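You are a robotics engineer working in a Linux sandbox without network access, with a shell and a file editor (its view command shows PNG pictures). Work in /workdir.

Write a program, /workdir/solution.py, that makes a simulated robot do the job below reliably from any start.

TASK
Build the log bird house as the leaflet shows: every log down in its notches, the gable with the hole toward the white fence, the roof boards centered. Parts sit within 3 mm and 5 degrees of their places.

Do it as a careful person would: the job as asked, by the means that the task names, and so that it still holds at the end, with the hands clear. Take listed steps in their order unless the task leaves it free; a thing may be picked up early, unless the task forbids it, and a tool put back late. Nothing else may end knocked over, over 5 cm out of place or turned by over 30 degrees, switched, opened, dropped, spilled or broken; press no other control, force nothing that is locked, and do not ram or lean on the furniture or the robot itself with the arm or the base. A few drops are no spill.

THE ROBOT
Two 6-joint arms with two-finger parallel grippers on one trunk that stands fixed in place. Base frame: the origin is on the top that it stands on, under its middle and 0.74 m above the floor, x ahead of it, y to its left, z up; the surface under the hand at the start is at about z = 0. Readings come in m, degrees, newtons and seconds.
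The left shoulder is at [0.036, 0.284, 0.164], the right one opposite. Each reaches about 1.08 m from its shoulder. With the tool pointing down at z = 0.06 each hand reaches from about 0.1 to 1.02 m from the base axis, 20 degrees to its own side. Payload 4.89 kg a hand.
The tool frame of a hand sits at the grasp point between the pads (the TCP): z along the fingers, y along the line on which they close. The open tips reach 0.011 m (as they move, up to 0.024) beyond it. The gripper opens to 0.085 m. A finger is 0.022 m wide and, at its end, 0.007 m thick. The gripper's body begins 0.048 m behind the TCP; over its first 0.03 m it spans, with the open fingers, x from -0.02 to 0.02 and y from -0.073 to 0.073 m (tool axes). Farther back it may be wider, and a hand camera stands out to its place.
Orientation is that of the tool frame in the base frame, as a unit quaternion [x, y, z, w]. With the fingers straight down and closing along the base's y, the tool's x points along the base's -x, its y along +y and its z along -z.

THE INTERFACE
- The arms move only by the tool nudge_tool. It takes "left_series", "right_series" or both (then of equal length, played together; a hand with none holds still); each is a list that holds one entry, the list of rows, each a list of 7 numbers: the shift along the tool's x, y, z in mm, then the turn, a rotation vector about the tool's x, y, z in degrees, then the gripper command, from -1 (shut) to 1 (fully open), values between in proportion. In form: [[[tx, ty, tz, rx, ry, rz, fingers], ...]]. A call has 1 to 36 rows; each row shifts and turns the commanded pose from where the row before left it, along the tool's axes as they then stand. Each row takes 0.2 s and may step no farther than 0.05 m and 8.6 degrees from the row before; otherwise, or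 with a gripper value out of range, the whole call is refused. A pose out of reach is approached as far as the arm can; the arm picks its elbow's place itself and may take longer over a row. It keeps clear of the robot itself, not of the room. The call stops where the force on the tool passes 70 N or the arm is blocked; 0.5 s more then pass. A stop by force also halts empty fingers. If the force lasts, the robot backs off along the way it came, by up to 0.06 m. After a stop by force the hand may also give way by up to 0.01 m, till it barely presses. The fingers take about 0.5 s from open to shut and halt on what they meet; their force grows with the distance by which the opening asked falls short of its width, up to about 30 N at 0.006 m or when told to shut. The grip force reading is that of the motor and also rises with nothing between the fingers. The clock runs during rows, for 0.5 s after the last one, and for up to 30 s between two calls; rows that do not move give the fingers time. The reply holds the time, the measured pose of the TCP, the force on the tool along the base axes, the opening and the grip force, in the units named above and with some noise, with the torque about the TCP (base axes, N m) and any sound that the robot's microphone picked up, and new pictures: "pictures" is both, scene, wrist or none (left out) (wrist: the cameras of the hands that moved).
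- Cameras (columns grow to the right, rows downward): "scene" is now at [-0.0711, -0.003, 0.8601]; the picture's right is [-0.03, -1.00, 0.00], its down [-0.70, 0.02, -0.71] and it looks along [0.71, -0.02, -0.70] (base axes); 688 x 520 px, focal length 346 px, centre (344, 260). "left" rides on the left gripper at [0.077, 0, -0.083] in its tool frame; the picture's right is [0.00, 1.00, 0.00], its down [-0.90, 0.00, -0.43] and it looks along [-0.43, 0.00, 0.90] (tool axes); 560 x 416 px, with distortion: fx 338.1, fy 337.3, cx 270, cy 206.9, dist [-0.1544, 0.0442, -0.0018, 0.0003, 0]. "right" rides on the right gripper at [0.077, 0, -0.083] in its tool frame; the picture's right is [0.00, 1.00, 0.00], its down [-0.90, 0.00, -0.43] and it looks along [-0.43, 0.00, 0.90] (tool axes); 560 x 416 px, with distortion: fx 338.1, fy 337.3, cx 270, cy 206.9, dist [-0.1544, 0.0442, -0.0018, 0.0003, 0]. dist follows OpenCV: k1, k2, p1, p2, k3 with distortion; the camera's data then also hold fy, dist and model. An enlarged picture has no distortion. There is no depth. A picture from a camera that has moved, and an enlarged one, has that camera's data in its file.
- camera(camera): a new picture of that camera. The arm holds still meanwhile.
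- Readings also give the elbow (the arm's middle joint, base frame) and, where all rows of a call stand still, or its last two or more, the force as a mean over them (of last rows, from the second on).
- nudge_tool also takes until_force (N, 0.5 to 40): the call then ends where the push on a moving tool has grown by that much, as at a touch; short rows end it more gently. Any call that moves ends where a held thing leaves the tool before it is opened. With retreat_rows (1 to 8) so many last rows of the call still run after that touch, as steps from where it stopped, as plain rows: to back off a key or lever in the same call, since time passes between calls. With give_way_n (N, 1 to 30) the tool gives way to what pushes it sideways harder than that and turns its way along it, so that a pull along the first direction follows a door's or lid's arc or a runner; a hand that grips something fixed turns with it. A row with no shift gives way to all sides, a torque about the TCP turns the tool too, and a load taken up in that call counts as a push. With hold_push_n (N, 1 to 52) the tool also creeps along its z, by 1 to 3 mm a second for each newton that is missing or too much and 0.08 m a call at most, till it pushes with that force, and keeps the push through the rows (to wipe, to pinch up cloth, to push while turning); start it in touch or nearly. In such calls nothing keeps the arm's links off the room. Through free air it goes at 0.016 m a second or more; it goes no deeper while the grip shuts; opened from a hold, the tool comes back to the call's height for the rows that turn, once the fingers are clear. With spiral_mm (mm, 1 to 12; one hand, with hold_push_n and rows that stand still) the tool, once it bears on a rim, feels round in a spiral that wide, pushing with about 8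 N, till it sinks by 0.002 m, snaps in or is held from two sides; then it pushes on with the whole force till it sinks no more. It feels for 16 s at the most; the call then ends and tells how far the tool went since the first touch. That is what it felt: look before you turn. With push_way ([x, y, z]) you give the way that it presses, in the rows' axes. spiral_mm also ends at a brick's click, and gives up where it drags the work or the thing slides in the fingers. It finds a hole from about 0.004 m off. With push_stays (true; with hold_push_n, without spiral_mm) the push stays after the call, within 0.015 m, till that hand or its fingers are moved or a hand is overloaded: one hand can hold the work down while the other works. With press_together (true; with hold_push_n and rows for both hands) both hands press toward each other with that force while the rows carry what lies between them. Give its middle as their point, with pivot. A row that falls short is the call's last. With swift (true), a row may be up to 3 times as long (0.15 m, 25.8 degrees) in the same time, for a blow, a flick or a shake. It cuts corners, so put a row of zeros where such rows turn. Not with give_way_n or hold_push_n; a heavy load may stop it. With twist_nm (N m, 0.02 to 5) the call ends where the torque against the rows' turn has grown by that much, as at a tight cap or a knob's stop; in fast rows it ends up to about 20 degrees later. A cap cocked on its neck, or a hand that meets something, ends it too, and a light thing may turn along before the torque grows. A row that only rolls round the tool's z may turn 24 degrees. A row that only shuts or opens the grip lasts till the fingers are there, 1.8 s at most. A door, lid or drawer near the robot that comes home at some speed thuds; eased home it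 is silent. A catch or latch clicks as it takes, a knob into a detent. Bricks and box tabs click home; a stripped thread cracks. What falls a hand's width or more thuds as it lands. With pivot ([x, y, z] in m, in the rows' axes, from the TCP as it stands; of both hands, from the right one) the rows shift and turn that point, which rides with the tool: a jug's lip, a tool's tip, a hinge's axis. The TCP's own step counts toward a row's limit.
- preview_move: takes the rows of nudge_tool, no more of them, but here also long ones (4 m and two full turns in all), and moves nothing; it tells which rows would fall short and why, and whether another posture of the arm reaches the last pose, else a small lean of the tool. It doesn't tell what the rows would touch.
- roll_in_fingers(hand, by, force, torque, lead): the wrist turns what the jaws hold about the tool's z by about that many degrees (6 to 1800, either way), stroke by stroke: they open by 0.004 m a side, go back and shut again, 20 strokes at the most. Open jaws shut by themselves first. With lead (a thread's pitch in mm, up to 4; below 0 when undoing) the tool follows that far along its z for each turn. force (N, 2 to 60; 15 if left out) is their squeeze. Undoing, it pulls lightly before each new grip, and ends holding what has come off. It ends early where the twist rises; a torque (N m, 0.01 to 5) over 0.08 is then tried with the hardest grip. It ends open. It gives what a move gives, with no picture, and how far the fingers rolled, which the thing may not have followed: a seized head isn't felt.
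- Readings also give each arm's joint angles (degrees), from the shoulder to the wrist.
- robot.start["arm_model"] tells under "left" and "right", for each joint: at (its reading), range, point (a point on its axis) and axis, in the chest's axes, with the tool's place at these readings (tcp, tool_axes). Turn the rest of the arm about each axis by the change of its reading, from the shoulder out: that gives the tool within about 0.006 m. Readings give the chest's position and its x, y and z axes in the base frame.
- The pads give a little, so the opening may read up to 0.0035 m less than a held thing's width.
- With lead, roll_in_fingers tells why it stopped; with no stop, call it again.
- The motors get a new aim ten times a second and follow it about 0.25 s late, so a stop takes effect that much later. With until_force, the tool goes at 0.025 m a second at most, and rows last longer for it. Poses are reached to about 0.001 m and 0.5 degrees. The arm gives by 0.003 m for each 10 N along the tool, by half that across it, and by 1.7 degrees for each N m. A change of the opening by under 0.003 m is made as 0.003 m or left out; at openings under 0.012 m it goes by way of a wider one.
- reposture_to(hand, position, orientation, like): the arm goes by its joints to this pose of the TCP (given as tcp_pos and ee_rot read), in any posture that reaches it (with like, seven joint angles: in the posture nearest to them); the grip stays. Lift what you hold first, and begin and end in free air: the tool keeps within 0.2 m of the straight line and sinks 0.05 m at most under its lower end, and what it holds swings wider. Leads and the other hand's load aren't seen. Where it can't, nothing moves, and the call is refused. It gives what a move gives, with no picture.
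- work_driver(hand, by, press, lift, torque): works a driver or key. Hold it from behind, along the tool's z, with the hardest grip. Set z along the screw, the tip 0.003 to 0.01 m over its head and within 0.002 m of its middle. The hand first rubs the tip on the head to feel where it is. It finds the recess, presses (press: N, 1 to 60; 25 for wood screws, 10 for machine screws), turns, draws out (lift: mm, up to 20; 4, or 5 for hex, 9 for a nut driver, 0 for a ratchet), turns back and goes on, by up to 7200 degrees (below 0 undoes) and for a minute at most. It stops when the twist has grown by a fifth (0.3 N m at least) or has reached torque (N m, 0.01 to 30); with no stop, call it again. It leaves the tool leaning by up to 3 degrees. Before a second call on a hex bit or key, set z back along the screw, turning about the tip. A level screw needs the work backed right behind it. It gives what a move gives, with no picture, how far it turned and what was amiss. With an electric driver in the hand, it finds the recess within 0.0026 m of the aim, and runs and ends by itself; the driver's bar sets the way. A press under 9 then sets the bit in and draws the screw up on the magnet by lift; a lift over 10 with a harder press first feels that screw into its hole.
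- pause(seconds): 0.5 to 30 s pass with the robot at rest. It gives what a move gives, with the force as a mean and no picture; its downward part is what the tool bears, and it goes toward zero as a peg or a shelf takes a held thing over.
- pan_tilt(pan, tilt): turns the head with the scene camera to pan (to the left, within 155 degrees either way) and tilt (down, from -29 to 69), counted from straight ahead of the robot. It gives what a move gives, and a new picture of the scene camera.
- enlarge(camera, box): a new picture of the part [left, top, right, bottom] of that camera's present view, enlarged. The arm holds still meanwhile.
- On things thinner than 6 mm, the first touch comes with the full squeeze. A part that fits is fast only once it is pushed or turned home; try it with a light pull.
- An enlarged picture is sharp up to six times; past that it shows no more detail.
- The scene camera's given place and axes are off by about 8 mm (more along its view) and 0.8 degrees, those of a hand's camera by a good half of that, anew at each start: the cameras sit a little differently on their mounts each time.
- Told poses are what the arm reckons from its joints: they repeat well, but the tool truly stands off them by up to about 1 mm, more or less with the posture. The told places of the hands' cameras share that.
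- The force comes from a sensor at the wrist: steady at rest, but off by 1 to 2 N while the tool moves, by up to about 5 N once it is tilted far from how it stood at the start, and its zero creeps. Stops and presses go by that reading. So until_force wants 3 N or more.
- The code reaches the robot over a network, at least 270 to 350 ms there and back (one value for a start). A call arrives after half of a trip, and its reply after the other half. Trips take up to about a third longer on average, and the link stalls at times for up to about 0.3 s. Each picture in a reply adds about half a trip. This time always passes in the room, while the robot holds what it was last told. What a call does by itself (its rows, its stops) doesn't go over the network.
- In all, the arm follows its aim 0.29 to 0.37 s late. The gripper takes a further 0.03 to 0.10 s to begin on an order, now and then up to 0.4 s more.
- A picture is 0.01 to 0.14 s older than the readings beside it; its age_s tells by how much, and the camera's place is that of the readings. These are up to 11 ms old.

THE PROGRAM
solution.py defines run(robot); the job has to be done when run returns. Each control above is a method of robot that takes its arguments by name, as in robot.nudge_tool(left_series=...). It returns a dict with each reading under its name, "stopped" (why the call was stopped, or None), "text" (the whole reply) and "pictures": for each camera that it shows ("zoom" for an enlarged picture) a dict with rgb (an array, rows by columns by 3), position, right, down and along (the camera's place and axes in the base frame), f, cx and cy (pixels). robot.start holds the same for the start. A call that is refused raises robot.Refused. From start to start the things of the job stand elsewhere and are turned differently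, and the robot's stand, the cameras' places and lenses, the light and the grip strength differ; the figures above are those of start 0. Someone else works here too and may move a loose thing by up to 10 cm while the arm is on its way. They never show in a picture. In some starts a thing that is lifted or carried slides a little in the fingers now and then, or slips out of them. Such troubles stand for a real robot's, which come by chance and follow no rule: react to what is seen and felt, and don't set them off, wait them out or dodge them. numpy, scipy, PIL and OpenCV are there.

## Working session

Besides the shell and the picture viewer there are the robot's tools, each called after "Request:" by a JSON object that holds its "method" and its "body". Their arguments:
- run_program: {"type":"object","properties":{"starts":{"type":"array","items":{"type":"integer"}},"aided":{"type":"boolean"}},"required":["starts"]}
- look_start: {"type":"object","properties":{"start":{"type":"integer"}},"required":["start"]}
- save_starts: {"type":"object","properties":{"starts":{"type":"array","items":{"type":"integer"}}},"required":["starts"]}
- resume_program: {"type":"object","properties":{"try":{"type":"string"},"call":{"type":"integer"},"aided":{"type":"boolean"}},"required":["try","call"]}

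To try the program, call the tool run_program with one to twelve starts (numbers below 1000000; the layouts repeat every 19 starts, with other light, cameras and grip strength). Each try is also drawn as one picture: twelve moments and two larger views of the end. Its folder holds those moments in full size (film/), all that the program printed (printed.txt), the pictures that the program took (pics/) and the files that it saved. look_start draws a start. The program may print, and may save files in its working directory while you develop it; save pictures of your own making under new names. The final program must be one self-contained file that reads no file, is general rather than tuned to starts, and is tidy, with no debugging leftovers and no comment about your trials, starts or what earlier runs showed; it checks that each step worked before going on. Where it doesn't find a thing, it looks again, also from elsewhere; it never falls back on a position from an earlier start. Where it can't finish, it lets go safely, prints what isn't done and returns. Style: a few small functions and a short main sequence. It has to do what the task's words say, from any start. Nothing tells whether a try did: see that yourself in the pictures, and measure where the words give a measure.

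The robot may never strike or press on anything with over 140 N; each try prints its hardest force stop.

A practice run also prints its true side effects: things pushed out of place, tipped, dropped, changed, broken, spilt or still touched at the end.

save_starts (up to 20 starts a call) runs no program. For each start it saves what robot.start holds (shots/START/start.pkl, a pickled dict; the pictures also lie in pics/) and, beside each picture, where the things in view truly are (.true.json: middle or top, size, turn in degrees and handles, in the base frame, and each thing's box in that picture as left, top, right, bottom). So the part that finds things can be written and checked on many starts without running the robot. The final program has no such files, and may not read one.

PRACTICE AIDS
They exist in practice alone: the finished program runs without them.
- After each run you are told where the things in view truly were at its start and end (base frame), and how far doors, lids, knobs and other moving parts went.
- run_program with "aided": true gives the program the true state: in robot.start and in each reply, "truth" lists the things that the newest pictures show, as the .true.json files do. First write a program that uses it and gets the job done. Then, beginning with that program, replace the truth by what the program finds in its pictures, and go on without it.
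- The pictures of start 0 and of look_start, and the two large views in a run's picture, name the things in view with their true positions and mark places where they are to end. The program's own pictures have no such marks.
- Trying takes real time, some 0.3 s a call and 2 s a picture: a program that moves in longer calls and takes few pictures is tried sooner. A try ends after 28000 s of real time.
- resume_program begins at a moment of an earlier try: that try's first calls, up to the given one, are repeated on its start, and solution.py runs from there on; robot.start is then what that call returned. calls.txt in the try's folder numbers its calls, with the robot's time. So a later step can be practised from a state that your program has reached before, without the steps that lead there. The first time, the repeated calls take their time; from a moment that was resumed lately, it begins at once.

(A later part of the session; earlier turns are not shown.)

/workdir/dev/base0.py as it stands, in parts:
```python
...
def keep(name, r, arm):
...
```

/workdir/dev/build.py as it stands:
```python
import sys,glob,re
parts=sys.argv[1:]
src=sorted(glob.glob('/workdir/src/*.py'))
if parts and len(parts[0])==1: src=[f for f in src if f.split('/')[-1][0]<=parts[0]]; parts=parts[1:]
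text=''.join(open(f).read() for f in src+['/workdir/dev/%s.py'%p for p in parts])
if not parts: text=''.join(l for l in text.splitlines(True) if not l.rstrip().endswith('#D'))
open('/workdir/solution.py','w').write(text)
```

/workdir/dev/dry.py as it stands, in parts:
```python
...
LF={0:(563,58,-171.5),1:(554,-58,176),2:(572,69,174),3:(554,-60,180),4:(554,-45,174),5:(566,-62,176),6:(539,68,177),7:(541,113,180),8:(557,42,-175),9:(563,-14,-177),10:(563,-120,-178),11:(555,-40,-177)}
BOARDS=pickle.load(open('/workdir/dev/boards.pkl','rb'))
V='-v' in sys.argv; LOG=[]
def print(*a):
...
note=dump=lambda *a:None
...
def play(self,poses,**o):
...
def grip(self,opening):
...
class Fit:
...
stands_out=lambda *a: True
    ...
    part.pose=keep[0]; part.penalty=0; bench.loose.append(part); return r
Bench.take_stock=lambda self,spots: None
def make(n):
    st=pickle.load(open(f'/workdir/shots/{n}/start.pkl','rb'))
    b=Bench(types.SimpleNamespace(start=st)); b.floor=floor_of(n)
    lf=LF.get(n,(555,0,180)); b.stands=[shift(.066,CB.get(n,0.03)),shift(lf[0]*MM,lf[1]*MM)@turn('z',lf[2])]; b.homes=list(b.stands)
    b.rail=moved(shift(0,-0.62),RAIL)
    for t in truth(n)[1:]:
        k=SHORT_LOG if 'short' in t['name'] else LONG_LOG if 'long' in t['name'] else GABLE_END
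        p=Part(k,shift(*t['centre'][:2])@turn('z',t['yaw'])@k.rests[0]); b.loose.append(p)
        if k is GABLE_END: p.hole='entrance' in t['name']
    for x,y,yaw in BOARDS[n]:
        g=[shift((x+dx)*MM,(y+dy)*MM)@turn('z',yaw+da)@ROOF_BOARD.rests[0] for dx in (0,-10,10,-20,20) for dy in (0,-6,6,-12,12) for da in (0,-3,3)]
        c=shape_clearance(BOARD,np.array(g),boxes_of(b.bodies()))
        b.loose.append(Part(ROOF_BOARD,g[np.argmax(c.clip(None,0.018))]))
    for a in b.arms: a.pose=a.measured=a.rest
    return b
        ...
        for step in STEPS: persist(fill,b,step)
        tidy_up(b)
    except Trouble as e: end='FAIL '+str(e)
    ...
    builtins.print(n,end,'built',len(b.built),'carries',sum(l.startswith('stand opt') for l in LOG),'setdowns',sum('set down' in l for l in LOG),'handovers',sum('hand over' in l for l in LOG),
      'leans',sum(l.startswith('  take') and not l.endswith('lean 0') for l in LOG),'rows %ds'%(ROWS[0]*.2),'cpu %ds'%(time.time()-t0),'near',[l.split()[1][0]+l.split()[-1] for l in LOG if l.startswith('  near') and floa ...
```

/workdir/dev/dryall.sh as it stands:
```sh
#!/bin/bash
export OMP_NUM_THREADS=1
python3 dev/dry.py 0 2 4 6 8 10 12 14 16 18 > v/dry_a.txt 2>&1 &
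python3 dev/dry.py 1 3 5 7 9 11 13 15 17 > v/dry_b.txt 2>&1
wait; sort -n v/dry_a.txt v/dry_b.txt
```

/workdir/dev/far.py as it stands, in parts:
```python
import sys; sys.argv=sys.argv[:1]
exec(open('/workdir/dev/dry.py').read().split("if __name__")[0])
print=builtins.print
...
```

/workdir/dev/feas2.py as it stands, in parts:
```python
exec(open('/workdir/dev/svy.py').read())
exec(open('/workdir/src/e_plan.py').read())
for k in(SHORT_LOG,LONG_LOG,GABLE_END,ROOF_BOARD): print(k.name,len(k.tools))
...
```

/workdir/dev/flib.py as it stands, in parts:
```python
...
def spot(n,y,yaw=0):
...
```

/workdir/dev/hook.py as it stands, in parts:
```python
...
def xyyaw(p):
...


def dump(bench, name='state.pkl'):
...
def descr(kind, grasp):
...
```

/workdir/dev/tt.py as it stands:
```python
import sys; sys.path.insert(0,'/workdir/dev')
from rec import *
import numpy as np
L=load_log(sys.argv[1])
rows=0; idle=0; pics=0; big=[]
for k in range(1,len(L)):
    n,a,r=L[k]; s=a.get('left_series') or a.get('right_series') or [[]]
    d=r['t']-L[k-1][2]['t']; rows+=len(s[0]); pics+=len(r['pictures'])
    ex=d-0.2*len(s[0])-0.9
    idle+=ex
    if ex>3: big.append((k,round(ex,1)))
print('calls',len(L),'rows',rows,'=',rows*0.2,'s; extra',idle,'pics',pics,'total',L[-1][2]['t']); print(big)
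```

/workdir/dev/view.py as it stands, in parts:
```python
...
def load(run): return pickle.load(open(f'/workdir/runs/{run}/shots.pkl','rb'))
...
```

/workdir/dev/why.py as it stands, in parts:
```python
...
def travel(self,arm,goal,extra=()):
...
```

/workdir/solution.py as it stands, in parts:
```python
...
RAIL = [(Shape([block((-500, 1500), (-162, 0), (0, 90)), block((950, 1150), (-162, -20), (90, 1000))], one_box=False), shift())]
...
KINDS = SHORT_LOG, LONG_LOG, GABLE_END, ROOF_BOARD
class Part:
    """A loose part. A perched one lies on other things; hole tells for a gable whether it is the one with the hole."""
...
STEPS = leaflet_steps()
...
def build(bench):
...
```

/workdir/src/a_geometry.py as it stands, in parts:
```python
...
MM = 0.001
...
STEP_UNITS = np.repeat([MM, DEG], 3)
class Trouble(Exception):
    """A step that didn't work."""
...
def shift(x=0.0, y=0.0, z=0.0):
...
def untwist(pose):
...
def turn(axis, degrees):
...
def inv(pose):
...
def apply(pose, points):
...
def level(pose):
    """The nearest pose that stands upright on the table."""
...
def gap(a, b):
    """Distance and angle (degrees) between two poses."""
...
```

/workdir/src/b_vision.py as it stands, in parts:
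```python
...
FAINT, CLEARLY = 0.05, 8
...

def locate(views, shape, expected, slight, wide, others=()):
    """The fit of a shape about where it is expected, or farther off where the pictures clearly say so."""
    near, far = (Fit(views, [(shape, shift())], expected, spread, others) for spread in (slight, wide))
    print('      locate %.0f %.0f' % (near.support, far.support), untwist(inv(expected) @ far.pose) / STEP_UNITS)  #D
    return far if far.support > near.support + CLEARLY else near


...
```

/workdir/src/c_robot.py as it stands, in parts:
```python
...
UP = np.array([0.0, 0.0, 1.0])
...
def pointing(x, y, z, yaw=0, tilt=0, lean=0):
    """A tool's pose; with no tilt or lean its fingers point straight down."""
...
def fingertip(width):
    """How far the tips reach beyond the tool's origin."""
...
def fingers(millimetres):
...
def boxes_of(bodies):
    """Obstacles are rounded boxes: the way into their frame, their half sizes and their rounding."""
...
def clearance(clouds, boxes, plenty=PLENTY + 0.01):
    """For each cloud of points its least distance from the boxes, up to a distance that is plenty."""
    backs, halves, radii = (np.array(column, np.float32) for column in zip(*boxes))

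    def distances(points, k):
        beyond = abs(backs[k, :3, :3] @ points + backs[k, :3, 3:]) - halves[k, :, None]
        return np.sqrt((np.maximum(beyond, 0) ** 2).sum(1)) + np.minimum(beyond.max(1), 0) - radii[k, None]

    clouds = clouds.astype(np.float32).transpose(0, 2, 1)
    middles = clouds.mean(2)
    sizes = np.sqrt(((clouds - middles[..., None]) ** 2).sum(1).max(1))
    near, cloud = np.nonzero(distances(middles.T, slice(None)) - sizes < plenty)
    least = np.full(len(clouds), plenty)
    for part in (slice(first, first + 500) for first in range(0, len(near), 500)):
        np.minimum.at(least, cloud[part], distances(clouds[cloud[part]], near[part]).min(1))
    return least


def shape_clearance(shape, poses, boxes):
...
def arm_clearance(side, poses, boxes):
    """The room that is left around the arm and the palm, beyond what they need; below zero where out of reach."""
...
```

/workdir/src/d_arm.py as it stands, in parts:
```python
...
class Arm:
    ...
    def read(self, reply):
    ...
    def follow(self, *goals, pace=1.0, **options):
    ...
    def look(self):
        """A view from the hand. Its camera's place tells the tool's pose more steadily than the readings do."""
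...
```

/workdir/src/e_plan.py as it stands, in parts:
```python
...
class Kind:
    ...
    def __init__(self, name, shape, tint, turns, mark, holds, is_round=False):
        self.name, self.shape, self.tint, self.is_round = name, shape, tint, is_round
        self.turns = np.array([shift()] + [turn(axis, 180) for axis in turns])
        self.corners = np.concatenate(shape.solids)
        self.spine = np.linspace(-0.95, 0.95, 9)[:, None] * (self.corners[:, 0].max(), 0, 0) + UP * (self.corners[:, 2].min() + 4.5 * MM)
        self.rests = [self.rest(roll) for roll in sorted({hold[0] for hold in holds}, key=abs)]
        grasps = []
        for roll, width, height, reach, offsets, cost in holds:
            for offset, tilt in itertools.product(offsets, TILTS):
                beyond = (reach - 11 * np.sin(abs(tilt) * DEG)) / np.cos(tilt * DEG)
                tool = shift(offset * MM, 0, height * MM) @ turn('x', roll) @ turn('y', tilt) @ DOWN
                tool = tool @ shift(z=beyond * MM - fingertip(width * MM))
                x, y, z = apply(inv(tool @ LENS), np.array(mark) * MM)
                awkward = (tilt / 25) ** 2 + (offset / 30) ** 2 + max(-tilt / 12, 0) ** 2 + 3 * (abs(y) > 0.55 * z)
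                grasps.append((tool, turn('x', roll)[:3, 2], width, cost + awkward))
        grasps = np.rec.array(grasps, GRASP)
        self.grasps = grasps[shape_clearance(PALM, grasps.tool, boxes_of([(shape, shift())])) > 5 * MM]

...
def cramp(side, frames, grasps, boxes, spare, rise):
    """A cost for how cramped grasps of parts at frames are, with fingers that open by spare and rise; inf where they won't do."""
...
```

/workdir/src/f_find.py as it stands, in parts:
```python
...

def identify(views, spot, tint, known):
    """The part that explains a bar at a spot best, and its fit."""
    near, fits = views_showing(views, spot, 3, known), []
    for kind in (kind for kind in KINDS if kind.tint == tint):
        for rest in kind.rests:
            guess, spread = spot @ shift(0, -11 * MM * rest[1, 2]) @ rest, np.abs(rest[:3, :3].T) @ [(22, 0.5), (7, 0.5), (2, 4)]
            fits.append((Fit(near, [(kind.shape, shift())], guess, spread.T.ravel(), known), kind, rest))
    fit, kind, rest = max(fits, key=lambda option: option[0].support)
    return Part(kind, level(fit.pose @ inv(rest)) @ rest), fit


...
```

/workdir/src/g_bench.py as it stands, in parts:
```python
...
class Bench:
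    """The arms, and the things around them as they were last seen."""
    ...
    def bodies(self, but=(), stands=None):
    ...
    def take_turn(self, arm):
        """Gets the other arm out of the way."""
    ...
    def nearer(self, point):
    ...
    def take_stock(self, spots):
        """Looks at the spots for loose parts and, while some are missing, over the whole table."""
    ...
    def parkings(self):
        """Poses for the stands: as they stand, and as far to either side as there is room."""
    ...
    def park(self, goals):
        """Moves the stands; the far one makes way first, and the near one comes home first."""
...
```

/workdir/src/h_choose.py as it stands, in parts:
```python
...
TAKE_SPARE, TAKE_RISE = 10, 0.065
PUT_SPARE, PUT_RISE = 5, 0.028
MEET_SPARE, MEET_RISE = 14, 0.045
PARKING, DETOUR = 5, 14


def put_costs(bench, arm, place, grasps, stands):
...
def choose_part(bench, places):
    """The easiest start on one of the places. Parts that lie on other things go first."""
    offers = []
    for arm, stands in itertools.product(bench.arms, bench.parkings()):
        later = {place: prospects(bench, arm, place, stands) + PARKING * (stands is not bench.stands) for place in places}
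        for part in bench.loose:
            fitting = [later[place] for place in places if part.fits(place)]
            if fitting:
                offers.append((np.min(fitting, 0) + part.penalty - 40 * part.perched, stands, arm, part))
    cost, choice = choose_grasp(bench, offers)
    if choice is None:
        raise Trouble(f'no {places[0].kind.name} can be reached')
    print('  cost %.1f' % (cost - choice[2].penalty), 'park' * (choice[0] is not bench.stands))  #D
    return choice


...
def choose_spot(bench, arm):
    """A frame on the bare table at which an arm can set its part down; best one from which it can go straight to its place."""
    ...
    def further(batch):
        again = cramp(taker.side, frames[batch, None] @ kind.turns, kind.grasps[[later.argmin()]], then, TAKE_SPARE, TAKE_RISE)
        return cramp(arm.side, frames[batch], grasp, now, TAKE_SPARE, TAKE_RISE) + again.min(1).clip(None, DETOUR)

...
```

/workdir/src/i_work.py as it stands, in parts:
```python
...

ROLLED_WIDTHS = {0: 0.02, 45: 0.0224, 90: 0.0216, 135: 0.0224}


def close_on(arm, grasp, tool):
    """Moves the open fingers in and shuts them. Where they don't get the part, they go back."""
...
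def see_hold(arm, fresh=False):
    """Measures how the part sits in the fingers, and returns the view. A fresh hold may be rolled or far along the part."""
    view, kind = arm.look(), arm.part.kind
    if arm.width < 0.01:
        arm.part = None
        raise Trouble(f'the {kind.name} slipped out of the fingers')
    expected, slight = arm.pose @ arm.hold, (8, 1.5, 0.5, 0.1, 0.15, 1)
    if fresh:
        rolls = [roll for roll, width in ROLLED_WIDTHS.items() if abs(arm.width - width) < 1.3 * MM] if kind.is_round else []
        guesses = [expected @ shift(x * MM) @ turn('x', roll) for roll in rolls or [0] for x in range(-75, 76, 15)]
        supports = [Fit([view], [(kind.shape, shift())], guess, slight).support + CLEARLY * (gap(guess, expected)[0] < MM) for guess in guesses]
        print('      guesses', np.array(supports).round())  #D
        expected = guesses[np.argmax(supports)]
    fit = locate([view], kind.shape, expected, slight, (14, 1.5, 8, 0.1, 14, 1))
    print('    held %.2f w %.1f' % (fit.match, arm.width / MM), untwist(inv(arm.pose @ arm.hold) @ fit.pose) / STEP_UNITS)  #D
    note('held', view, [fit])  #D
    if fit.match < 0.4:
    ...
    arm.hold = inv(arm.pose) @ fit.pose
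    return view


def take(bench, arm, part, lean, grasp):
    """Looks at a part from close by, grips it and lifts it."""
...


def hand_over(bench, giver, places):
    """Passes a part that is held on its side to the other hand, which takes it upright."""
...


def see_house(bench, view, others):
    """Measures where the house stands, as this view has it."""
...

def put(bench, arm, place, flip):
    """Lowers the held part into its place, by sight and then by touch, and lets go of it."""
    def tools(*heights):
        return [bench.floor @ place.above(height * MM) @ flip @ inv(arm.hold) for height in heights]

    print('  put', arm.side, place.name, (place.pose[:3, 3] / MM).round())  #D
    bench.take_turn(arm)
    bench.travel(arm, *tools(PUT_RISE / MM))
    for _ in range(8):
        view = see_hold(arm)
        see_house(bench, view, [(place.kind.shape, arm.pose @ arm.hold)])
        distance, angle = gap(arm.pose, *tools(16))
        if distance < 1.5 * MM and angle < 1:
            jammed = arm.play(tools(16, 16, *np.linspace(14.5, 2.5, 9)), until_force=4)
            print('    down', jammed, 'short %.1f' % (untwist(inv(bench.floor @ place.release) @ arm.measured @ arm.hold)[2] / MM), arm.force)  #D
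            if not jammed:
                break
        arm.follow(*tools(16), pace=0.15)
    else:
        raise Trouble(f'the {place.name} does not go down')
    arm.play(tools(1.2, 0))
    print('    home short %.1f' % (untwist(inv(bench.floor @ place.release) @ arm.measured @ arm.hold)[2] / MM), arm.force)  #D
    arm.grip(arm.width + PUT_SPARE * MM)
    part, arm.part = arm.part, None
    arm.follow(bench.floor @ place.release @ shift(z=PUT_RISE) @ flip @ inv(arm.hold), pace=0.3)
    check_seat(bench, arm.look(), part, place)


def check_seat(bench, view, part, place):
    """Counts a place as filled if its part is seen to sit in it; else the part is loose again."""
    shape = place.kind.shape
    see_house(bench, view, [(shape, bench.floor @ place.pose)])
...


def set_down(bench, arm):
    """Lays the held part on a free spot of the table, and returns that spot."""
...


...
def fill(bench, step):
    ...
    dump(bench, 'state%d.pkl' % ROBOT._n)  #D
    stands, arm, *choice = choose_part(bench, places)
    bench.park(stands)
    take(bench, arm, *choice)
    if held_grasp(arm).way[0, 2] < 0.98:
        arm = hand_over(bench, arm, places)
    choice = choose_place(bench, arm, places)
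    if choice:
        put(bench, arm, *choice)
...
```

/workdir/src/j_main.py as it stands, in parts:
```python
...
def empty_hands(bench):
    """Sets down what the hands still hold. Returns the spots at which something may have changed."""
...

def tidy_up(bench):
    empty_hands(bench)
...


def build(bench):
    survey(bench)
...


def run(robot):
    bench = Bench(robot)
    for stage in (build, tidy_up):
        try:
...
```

```bash
cd /workdir; rm -rf dev/src_v3; cp -r src dev/src_v3; python3 - <<'E'
import re
def sub(f,a,b,n=1):
    s=open('src/'+f).read(); assert s.count(a)>=1,(f,a); open('src/'+f,'w').write(s.replace(a,b) if n==0 else s.replace(a,b,n))
# clearance
sub('c_robot.py','''    """For each cloud of points its least distance from the boxes, up to a distance that is plenty."""
''','''    """For each cloud of points its least distance from the boxes, up to a distance that is plenty."""
    least = np.full(len(clouds), plenty, float)
    if not boxes:
        return least
''')
sub('c_robot.py','''    least = np.full(len(clouds), plenty)
''','')
# rolled logs
sub('e_plan.py','''        self.turns = np.array(''','''        self.rolls = (0, 90, 45, 135) if is_round else (0,)
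        self.turns = np.array(''')
sub('f_find.py','''def identify(views''','''def fit_part(views, kind, guess, spread, others):
    """The fit of a part. A round one may be rolled, which the fit's pose leaves out."""
    fits = []
    for roll in kind.rolls:
        fits.append(Fit(views, [(kind.shape, turn('x', roll))], guess, spread, others))
        if fits[-1].match > 0.75:
            break
    return max(fits, key=lambda fit: fit.support)


def identify(views''')
sub('f_find.py','Fit(near, [(kind.shape, shift())], guess, spread.T.ravel(), known)','fit_part(near, kind, guess, spread.T.ravel(), known)')
# locate
sub('b_vision.py','''def locate(views, shape, expected, slight, wide, others=()):
    """The fit of a shape about where it is expected, or farther off where the pictures clearly say so."""''','''def locate(views, shape, expected, slight, wide, others=(), likely=lambda pose: True):
    """The fit of a shape about where it is expected, or at a likely pose farther off where the pictures clearly say so."""''')
sub('b_vision.py','far.support > near.support + CLEARLY else','far.support > near.support + CLEARLY and likely(far.pose) else')
sub('i_work.py','''    fit = locate([view], kind.shape, expected, slight, (14, 1.5, 8, 0.1, 14, 1))
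''','''    pinched = apply(inv(expected), arm.pose[:3, 3])
    fit = locate([view], kind.shape, expected, slight, (14, 1.5, 8, 0.1, 14, 1),
                 likely=lambda pose: fresh or apply(pose, pinched)[2] < arm.pose[2, 3] + 0.7 * MM)
''')
sub('i_work.py','''    """Measures how the part sits in the fingers, and returns the view. A fresh hold may be rolled or far along the part."""''',
'''    """Measures how the part sits in the fingers, and returns the view.

    A fresh hold may be rolled or far along the part; later the part can only slide down or pivot.
    """''')
s=open('src/i_work.py').read()
a=s.index('def take('); b=s.index('def hand_over(')
s=s[:a]+'''def approach(bench, arm, part, tool):
    """Brings the tool to a pose that is given in a part's frame, and measures from there how the part lies."""
    part.penalty += 2
    bench.take_turn(arm)
    bench.travel(arm, part.pose @ tool)
    view = arm.look()
    spread = (8, 4, 2, 2, 1.5, 2) if part.perched else (22, 6, 0.5, 0.2, 0.1, 3)
    fit = fit_part([view], part.kind, part.pose, spread, bench.bodies([part]))
    print('    match %.2f' % fit.match, untwist(inv(part.pose) @ fit.pose) / STEP_UNITS)  #D
    note('take', view, [fit])  #D
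    if fit.match < 0.5 or not (part.perched or stands_out(fit, part.kind.tint)):
        bench.loose.remove(part)
        raise Trouble(f'the {part.kind.name} is not where it was')
    part.pose = fit.pose
    arm.follow(part.pose @ tool)


def take(bench, arm, part, lean, grasp):
    """Grips a part and lifts it."""
    print('  take', arm.side, part.kind.name, xyyaw(part.pose), descr(part.kind, grasp), 'lean %d' % np.degrees(np.arcsin(lean[2, 1])))  #D
    above = lean @ shift(*grasp.way * TAKE_RISE) @ grasp.tool
    arm.asked = (grasp.width + TAKE_SPARE) * MM
    approach(bench, arm, part, above)
    close_on(arm, grasp, part.pose @ lean @ grasp.tool)
    bench.loose.remove(part)
    arm.part, arm.hold = part, inv(grasp.tool)
    arm.follow(part.pose @ above, pace=0.5)
    see_hold(arm, fresh=True)


def drag(bench, part):
    """Presses the fingertips on a part that can't be gripped where it lies, and draws it nearer."""
    stands, arm, touch, move = choose_drag(bench, part)
    print('  drag', arm.side, part.kind.name, xyyaw(part.pose), move[:3, 3] / MM, touch[:3, 2])  #D
    bench.park(stands)
    rise, arm.asked = shift(z=TAKE_RISE), 0
    touch = inv(part.pose) @ touch
    approach(bench, arm, part, inv(part.pose) @ rise @ part.pose @ touch)
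    arm.follow(shift(z=6 * MM) @ part.pose @ touch, pace=0.5)
    if arm.follow(shift(z=-4 * MM) @ part.pose @ touch, pace=0.05, until_force=3):
        pressing = shift(z=-1.2 * MM) @ arm.pose
        print('    touch', (inv(part.pose @ touch) @ arm.pose)[:3, 3] / MM, arm.force)  #D
        arm.follow(pressing, move @ pressing, pace=0.3)
        print('    dragged', arm.force)  #D
    arm.follow(rise @ arm.pose, pace=0.5)
    bench.take_stock([part.pose[:3, 3] + move[:3, 3] / 2])


'''+s[b:]
a=s.index('def put('); b=s.index('def check_seat(')
s=s[:a]+'''def put(bench, arm, place, flip):
    """Lowers the held part into its place, by sight and then by touch, and lets go of it."""
    def tools(*heights):
        return [bench.floor @ place.above(height * MM) @ aside @ flip @ inv(arm.hold) for height in heights]

    print('  put', arm.side, place.name, (place.pose[:3, 3] / MM).round())  #D
    aside = shift()
    bench.take_turn(arm)
    bench.travel(arm, *tools(PUT_RISE / MM))
    for aside in FEELING:
        for _ in range(4):
            see_house(bench, see_hold(arm), [(place.kind.shape, arm.pose @ arm.hold)])
            if max(gap(arm.pose, *tools(16)) / np.array([2 * MM, 1])) < 1:
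                break
            arm.follow(*tools(16), pace=0.15)
        jammed = arm.play(tools(16, 16, *np.linspace(14.5, 2.5, 9)), until_force=4)
        print('    down', jammed, 'short %.1f' % (untwist(inv(bench.floor @ place.release) @ arm.measured @ arm.hold)[2] / MM), arm.force)  #D
        if not jammed:
            break
        arm.follow(*tools(16), pace=0.15)
    else:
        raise Trouble(f'the {place.name} does not go down')
    arm.play(tools(1.2, 0))
    print('    home short %.1f' % (untwist(inv(bench.floor @ place.release) @ arm.measured @ arm.hold)[2] / MM), arm.force)  #D
    arm.grip(arm.width + PUT_SPARE * MM)
    part, arm.part = arm.part, None
    arm.follow(bench.floor @ place.release @ shift(z=PUT_RISE) @ flip @ inv(arm.hold), pace=0.3)
    check_seat(bench, arm.look(), part, place)


'''+s[b:]
s=s.replace('''135: 0.0224}
''','''135: 0.0224}
FEELING = [shift(x * MM, y * MM) for x, y in ((0, 0), (0, 0), (1.3, 0), (-1.3, 0), (0, 0.9), (0, -0.9))]
''')
s=s.replace('''    stands, arm, *choice = choose_part(bench, places)
    bench.park(stands)
''','''    choice = choose_part(bench, places)
    if choice is None:
        drag(bench, next_part(bench, places))
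        return True
    stands, arm, *choice = choice
    bench.park(stands)
''')
open('src/i_work.py','w').write(s)
sub('h_choose.py','''    if choice is None:
        raise Trouble(f'no {places[0].kind.name} can be reached')
    print('  cost %.1f' % (cost - choice[2].penalty), 'park' * (choice[0] is not bench.stands))  #D
    return choice
''','''    print('  cost %.1f' % (cost - choice[2].penalty) if choice else '  none', 'park' * bool(choice and choice[0] is not bench.stands))  #D
    return choice


def next_part(bench, places):
    parts = [part for part in bench.loose if any(map(part.fits, places))]
    if not parts:
        raise Trouble(f'no {places[0].kind.name} is found')
    return min(parts, key=lambda part: part.penalty)


def choose_drag(bench, part):
    """The parking, the arm, the tool's pose on an end of a part, and the shift that takes that end nearest to a shoulder."""
    top, others, options = apply(part.pose, part.kind.corners)[:, 2].max(), boxes_of(bench.rail + bench.bodies([part])), []
    for end, heading, length in itertools.product((0, 180), range(-90, 91, 15), (0.04, 0.08, 0.12, 0.16, 0.2)):
        outward = level(part.pose) @ turn('z', end)
        point = apply(outward, np.array([0.8 * part.kind.corners[:, 0].max(), 0, top]))
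        way = (outward @ turn('z', heading))[:3, 0] * length
        if shape_clearance(part.kind.shape, np.array([shift(*way * share) @ part.pose for share in np.linspace(0.1, 1, 10)]), others).min() > 3 * MM:
            options.append((np.hypot(*(abs(point + way) - (0.06, 0.42, 0))[:2]) + point[0] + way[0], point, shift(*way)))
    for _, point, move in sorted(options, key=lambda option: option[0]):
        touches = shift(*point) @ PRESSES
        for stands, arm in itertools.product(bench.parkings(), bench.arms):
            boxes = bench.boxes(arm, [part], stands=stands)
            room = np.min([np.minimum(arm_clearance(arm.side, poses, boxes), shape_clearance(fingers(0), poses, boxes))
                           for rise in (0, TAKE_RISE) for share in (0, 0.5, 1) for poses in [shift(*move[:3, 3] * share + UP * rise) @ touches]], 0)
            if room.max() > 4 * MM:
                return stands, arm, touches[room.argmax()], move
    raise Trouble(f'the {part.kind.name} cannot be reached')
''')
sub('h_choose.py','''PARKING, DETOUR = 5, 14
''','''PARKING, DETOUR = 5, 14
PRESSES = np.array([pointing(0, 0, 0, yaw, tilt) @ shift(11 * MM, 0, -fingertip(0)) for yaw in range(-180, 180, 15) for tilt in (10, 20, 30, 40, 50)])
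''')
sub('h_choose.py','''cramp(arm.side, frames[batch], grasp, now, TAKE_SPARE, TAKE_RISE)''','''cramp(arm.side, shift(z=5 * MM) @ frames[batch], grasp, now, TAKE_SPARE, TAKE_RISE)''')
E
python3 - <<'E'
s=open('/workdir/dev/dry.py').read()
s=s.replace('''Bench.take_stock=lambda''','''_drag=drag
def drag(bench,part):
    global choose_drag
    cd=choose_drag; keep=[]
    def wrap(*a): keep.append(cd(*a)); return keep[0]
    choose_drag=wrap
    try: _drag(bench,part)
    finally: choose_drag=cd
    part.pose=keep[0][3]@part.pose
Bench.take_stock=lambda''')
s=s.replace("'leans',","'drags',sum(l.startswith('  drag') for l in LOG),'leans',")
open('/workdir/dev/dry.py','w').write(s)
import pickle
B=pickle.load(open('/workdir/dev/boards.pkl','rb')); print(B[3],B[11])
B[3]=[(1007,21,-80) if b[0]>980 else b for b in B[3]]; B[11]=[(1002,-89.5,-81) if b[0]>980 else b for b in B[11]]
pickle.dump(B,open('/workdir/dev/boards.pkl','wb'))
E
sed -i 's/for dx in (0,-10,10,-20,20) for dy in (0,-6,6,-12,12) for da in (0,-3,3)\]/for dx in (0,-10,10,-20,20) for dy in (0,-6,6,-12,12) for da in (0,-3,3)][:1 if x>1000 else None]/' dev/dry.py
export OMP_NUM_THREADS=1; (python3 dev/dry.py -v 3 | tail -12) & (python3 dev/dry.py -v 11 | tail -12 > /tmp/b.txt); wait; cat /tmp/b.txt
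```

```text
[array([857., 230.,   2.]), array([905., 338.,   6.]), array([686., 446., -26.]), array([1004.,    8.,  -90.])] [array([920., 203.,  -6.]), array([887., 269.,  -2.]), array([1013.,  -76.,  -82.]), array([812., 377.,  -6.])]
  put left upper roof board [  0.  32. 140.]
upper roof board call 0
  none 
  drag right roof board [1007.   21.  -80.] [ -17.43 -199.24    0.  ] [ 0.45  0.45 -0.77]
upper roof board call 0
  none 
  drag right roof board [ 989.6 -178.2  -80. ] [-196.96  -34.73    0.  ] [ 0.3   0.17 -0.94]
upper roof board call 0
  cost 0.1 
  take right roof board [ 792.6 -213.   -80. ] -10/+0 lean 0
  put right upper roof board [  0. -32. 140.]
3 ok built 19 carries 10 setdowns 0 handovers 0 drags 2 leans 0 rows 695s cpu 13s near ['rinf'] costs [2 5 0 2 0 0 1 5 0 1 0 1 0 2 0 0 7 5 0] set()
  put left upper roof board [  0.  32. 140.]
upper roof board call 0
  none 
  drag right roof board [1002.   -89.5  -81. ] [ -20.91 -198.9     0.  ] [ 0.43  0.25 -0.87]
upper roof board call 0
  none 
  drag right roof board [ 981.1 -288.4  -81. ] [-197.54  -31.29    0.  ] [ 0.45  0.45 -0.77]
upper roof board call 0
  cost 0.1 
  take right roof board [ 783.6 -319.7  -81. ] -10/+0 lean 0
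  put right upper roof board [  0. -32. 140.]
11 ok built 19 carries 8 setdowns 1 handovers 0 drags 2 leans 1 rows 661s cpu 12s near ['s3.4', 'rinf'] costs [ 0  5  0  0  0  0  0  0  0  1  0  5  0  1  8  1 15  0  5  0] set()
```

```bash
cd /workdir; cat > dev/resume.py <<'E'
# python3 dev/resume.py RUN CALL [extra dev parts]: dev build that goes on from runs/RUN/stateCALL.pkl
import sys,subprocess,base64
run,call=sys.argv[1:3]
subprocess.run(['python3','/workdir/dev/build.py','j','hook']+sys.argv[3:])
blob=base64.b64encode(open(f'/workdir/runs/{run}/state{call}.pkl','rb').read()).decode()
open('/workdir/solution.py','a').write('''

import base64 as _b64
_S = _pickle.loads(_b64.b64decode(%r))


def survey(bench):
    ROBOT._n = %s
    bench.floor, bench.stands, bench.homes = _S['floor'], _S['stands'], _S['homes']
    bench.rail = [(RAIL[0][0], p) for p in _S['rail']]
    bench.built = [p for s in STEPS for p in s if any(n == p.name and np.allclose(q, p.pose) for n, q in _S['built'])]
    for a in bench.arms:
        a.mount, a.offset = _S['mounts'][a.side], _S['offsets'][a.side]
        a.pose, a.asked, a.bias = _S['arms'][a.side]
    for name, pose, hole, ring, perched in _S['loose']:
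        part = Part(next(k for k in KINDS if k.name == name), pose, perched)
        part.hole, part.ring = hole, ring
        bench.loose.append(part)


def clear_way(bench):
    return False
''' % (blob,call))
E
ls runs/017_start3/state*; tail -5 runs/017_start3/out.txt; tail -3 runs/017_start3/calls.txt; python3 dev/tt.py 017_start3 | tail -3
```

```text
runs/017_start3/state.pkl
runs/017_start3/state124.pkl
runs/017_start3/state140.pkl
runs/017_start3/state163.pkl
runs/017_start3/state180.pkl
runs/017_start3/state196.pkl
runs/017_start3/state213.pkl
runs/017_start3/state252.pkl
runs/017_start3/state268.pkl
runs/017_start3/state287.pkl
runs/017_start3/state303.pkl
runs/017_start3/state319.pkl
runs/017_start3/state339.pkl
runs/017_start3/state356.pkl
runs/017_start3/state375.pkl
runs/017_start3/state394.pkl
runs/017_start3/state410.pkl
runs/017_start3/state448.pkl
runs/017_start3/state450.pkl
runs/017_start3/state68.pkl
runs/017_start3/state85.pkl
upper roof board call 448
Looking again: no roof board can be reached.
loose 1 1 r [1008.   20.  -82.] 0.62
upper roof board call 450
Looking again: no roof board can be reached.
450 1147.8 s nudge_tool
451 1150.4 s nudge_tool
452 1151.6 s nudge_tool
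calls 453 rows 2823 = 564.6 s; extra 180.20000000000053 pics 133 total 1151.6
[(7, 4.5), (62, 12.1), (64, 11.7), (69, 4.7)]
```

```bash
cd /workdir; python3 - <<'E'
def sub(f,a,b,n=1):
    s=open('src/'+f).read(); assert s.count(a)>=1,(f,a); open('src/'+f,'w').write(s.replace(a,b) if n==0 else s.replace(a,b,n))
s=open('src/i_work.py').read()
a=s.index('def set_down('); b=s.index('def clear_way(')
s=s[:a]+'''def lay_down(arm, tool):
    """Lowers the held part toward a pose of the tool till it touches, and lets go of it."""
    arm.follow(tool, pace=0.3, until_force=5)
    arm.grip(arm.width + TAKE_SPARE * MM)
    arm.part = None
    arm.follow(shift(z=TAKE_RISE) @ arm.pose, pace=0.5)


def set_down(bench, arm):
    """Lays the held part on a free spot of the table, and returns that spot."""
    frame = choose_spot(bench, arm)
    print('  set down', xyyaw(frame))  #D
    bench.take_turn(arm)
    bench.travel(arm, shift(z=TAKE_RISE) @ frame @ inv(arm.hold))
    lay_down(arm, frame @ inv(arm.hold))
    return frame[:3, 3]


'''+s[b:]
open('src/i_work.py','w').write(s)
s=open('src/j_main.py').read()
a=s.index('def tidy_up('); b=s.index('def build(')
s=s[:a]+'''def let_go(bench):
    for arm in bench.arms:
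        if arm.part:
            lay_down(arm, shift(z=-arm.pose[2, 3]) @ arm.pose)


def put_stands_back(bench):
    bench.park(bench.homes)


def clear_hands(bench):
    for arm in bench.arms:
        bench.travel(arm, arm.rest)


'''+s[b:]
s=s.replace("(build, tidy_up)","(build, empty_hands, let_go, put_stands_back, clear_hands)")
open('src/j_main.py','w').write(s)
s=open('dev/dry.py').read()
s=s.replace("tidy_up(b)","empty_hands(b); put_stands_back(b); clear_hands(b)")
open('dev/dry.py','w').write(s)
E
bash dev/dryall.sh | cut -c1-230; python3 dev/build.py j hook
```

```text
0 ok built 19 carries 10 setdowns 0 handovers 0 drags 0 leans 0 rows 678s cpu 14s near ['l5.8', 'l16.9'] costs [2 4 4 6 0 0 0 0 0 1 0 0 0 5 5 2 7 0 5] set()
1 ok built 19 carries 4 setdowns 0 handovers 0 drags 0 leans 0 rows 526s cpu 10s near ['l20.2', 'l7.5'] costs [ 3  7  0  2  0  2  0  1  0  2  0  1  0  3  1  2 12  4  8] set()
2 ok built 19 carries 8 setdowns 0 handovers 0 drags 0 leans 0 rows 616s cpu 11s near ['l13.8', 'l23.8'] costs [ 3  5  0  6  0  2  0  3  0  2  0  3  0  2  1  2 10  0  6] set()
3 ok built 19 carries 10 setdowns 0 handovers 0 drags 2 leans 0 rows 695s cpu 13s near ['rinf'] costs [2 5 0 2 0 0 1 5 0 1 0 1 0 2 0 0 7 5 0] set()
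4 ok built 19 carries 8 setdowns 1 handovers 0 drags 0 leans 1 rows 634s cpu 11s near ['l12.6', 'rinf', 'l12.6'] costs [0 2 5 0 0 0 0 0 0 7 0 0 0 1 0 0 5 0 3] set()
5 ok built 19 carries 8 setdowns 0 handovers 0 drags 0 leans 0 rows 640s cpu 11s near ['l3.5', 'l6.4'] costs [2 5 5 8 0 1 0 0 0 1 0 0 0 3 0 4 8 0 5] set()
6 ok built 19 carries 6 setdowns 0 handovers 0 drags 0 leans 0 rows 582s cpu 13s near ['l10.8'] costs [ 1  3  5  0  0  0  0  0  0  0  0  0  0  1  5  0 10  0  4] set()
7 ok built 19 carries 8 setdowns 0 handovers 0 drags 0 leans 0 rows 628s cpu 14s near ['l3.9'] costs [0 3 5 2 0 5 0 0 0 0 0 0 0 2 0 2 5 5 1] set()
8 ok built 19 carries 8 setdowns 0 handovers 0 drags 0 leans 1 rows 662s cpu 12s near ['s2.3', 'l11.8', 'r3.5'] costs [ 0  5 12  3  0  1  0  5  0  2  0  1  0  2  0  6  1  0  1] set()
9 ok built 19 carries 8 setdowns 0 handovers 0 drags 0 leans 0 rows 618s cpu 11s near ['l7.7', 'l4.0'] costs [ 5  6  0  2  0  1  0  0  0  2  0  0  1  0  0  1 13  5  7] set()
10 ok built 19 carries 6 setdowns 0 handovers 0 drags 0 leans 0 rows 579s cpu 16s near ['s4.3'] costs [1 5 0 0 0 0 0 0 0 0 0 0 0 0 2 1 6 0 2] set()
11 ok built 19 carries 8 setdowns 1 handovers 0 drags 2 leans 1 rows 661s cpu 12s near ['s3.4', 'rinf'] costs [ 0  5  0  0  0  0  0  0  0  1  0  5  0  1  8  1 15  0  5  0] set()
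12 ok built 19 carries 8 setdowns 0 handovers 0 drags 0 leans 0 rows 624s cpu 12s near ['l5.8'] costs [ 0  4 12  0  0  5  0  0  0  0  0  0  0  2  0  1  6  1  1] set()
13 ok built 19 carries 6 setdowns 0 handovers 0 drags 0 leans 0 rows 582s cpu 12s near ['l6.1', 'r3.5'] costs [1 4 1 5 0 0 0 0 0 0 0 0 1 4 0 2 1 4 7] set()
14 ok built 19 carries 14 setdowns 0 handovers 0 drags 0 leans 1 rows 762s cpu 13s near ['s3.2', 'l9.5', 'l20.8', 'l6.2'] costs [ 2  4  5  5  0  0 22  0  0  1  0  0  0  5 10  5  6  0  5] set()
15 ok built 19 carries 14 setdowns 0 handovers 0 drags 0 leans 0 rows 754s cpu 10s near ['l8.4', 'l10.9'] costs [5 6 0 5 0 6 0 1 0 1 0 2 0 8 6 4 7 5 3] set()
16 ok built 19 carries 8 setdowns 0 handovers 0 drags 0 leans 0 rows 619s cpu 12s near ['s3.2', 'l3.0'] costs [0 5 5 0 0 0 0 0 0 0 0 0 0 5 0 0 1 0 2] set()
17 ok built 19 carries 12 setdowns 0 handovers 0 drags 0 leans 0 rows 716s cpu 12s near ['l6.9', 'l7.7'] costs [2 4 5 6 0 1 0 0 0 1 0 0 0 5 5 0 7 5 1] set()
18 ok built 19 carries 16 setdowns 2 handovers 0 drags 0 leans 0 rows 844s cpu 12s near ['l11.9', 'l12.8'] costs [ 5  2  0  5  0 14  2  6  4  0 14  8  6  4  0  8  7  2 14  0 10] set()
```

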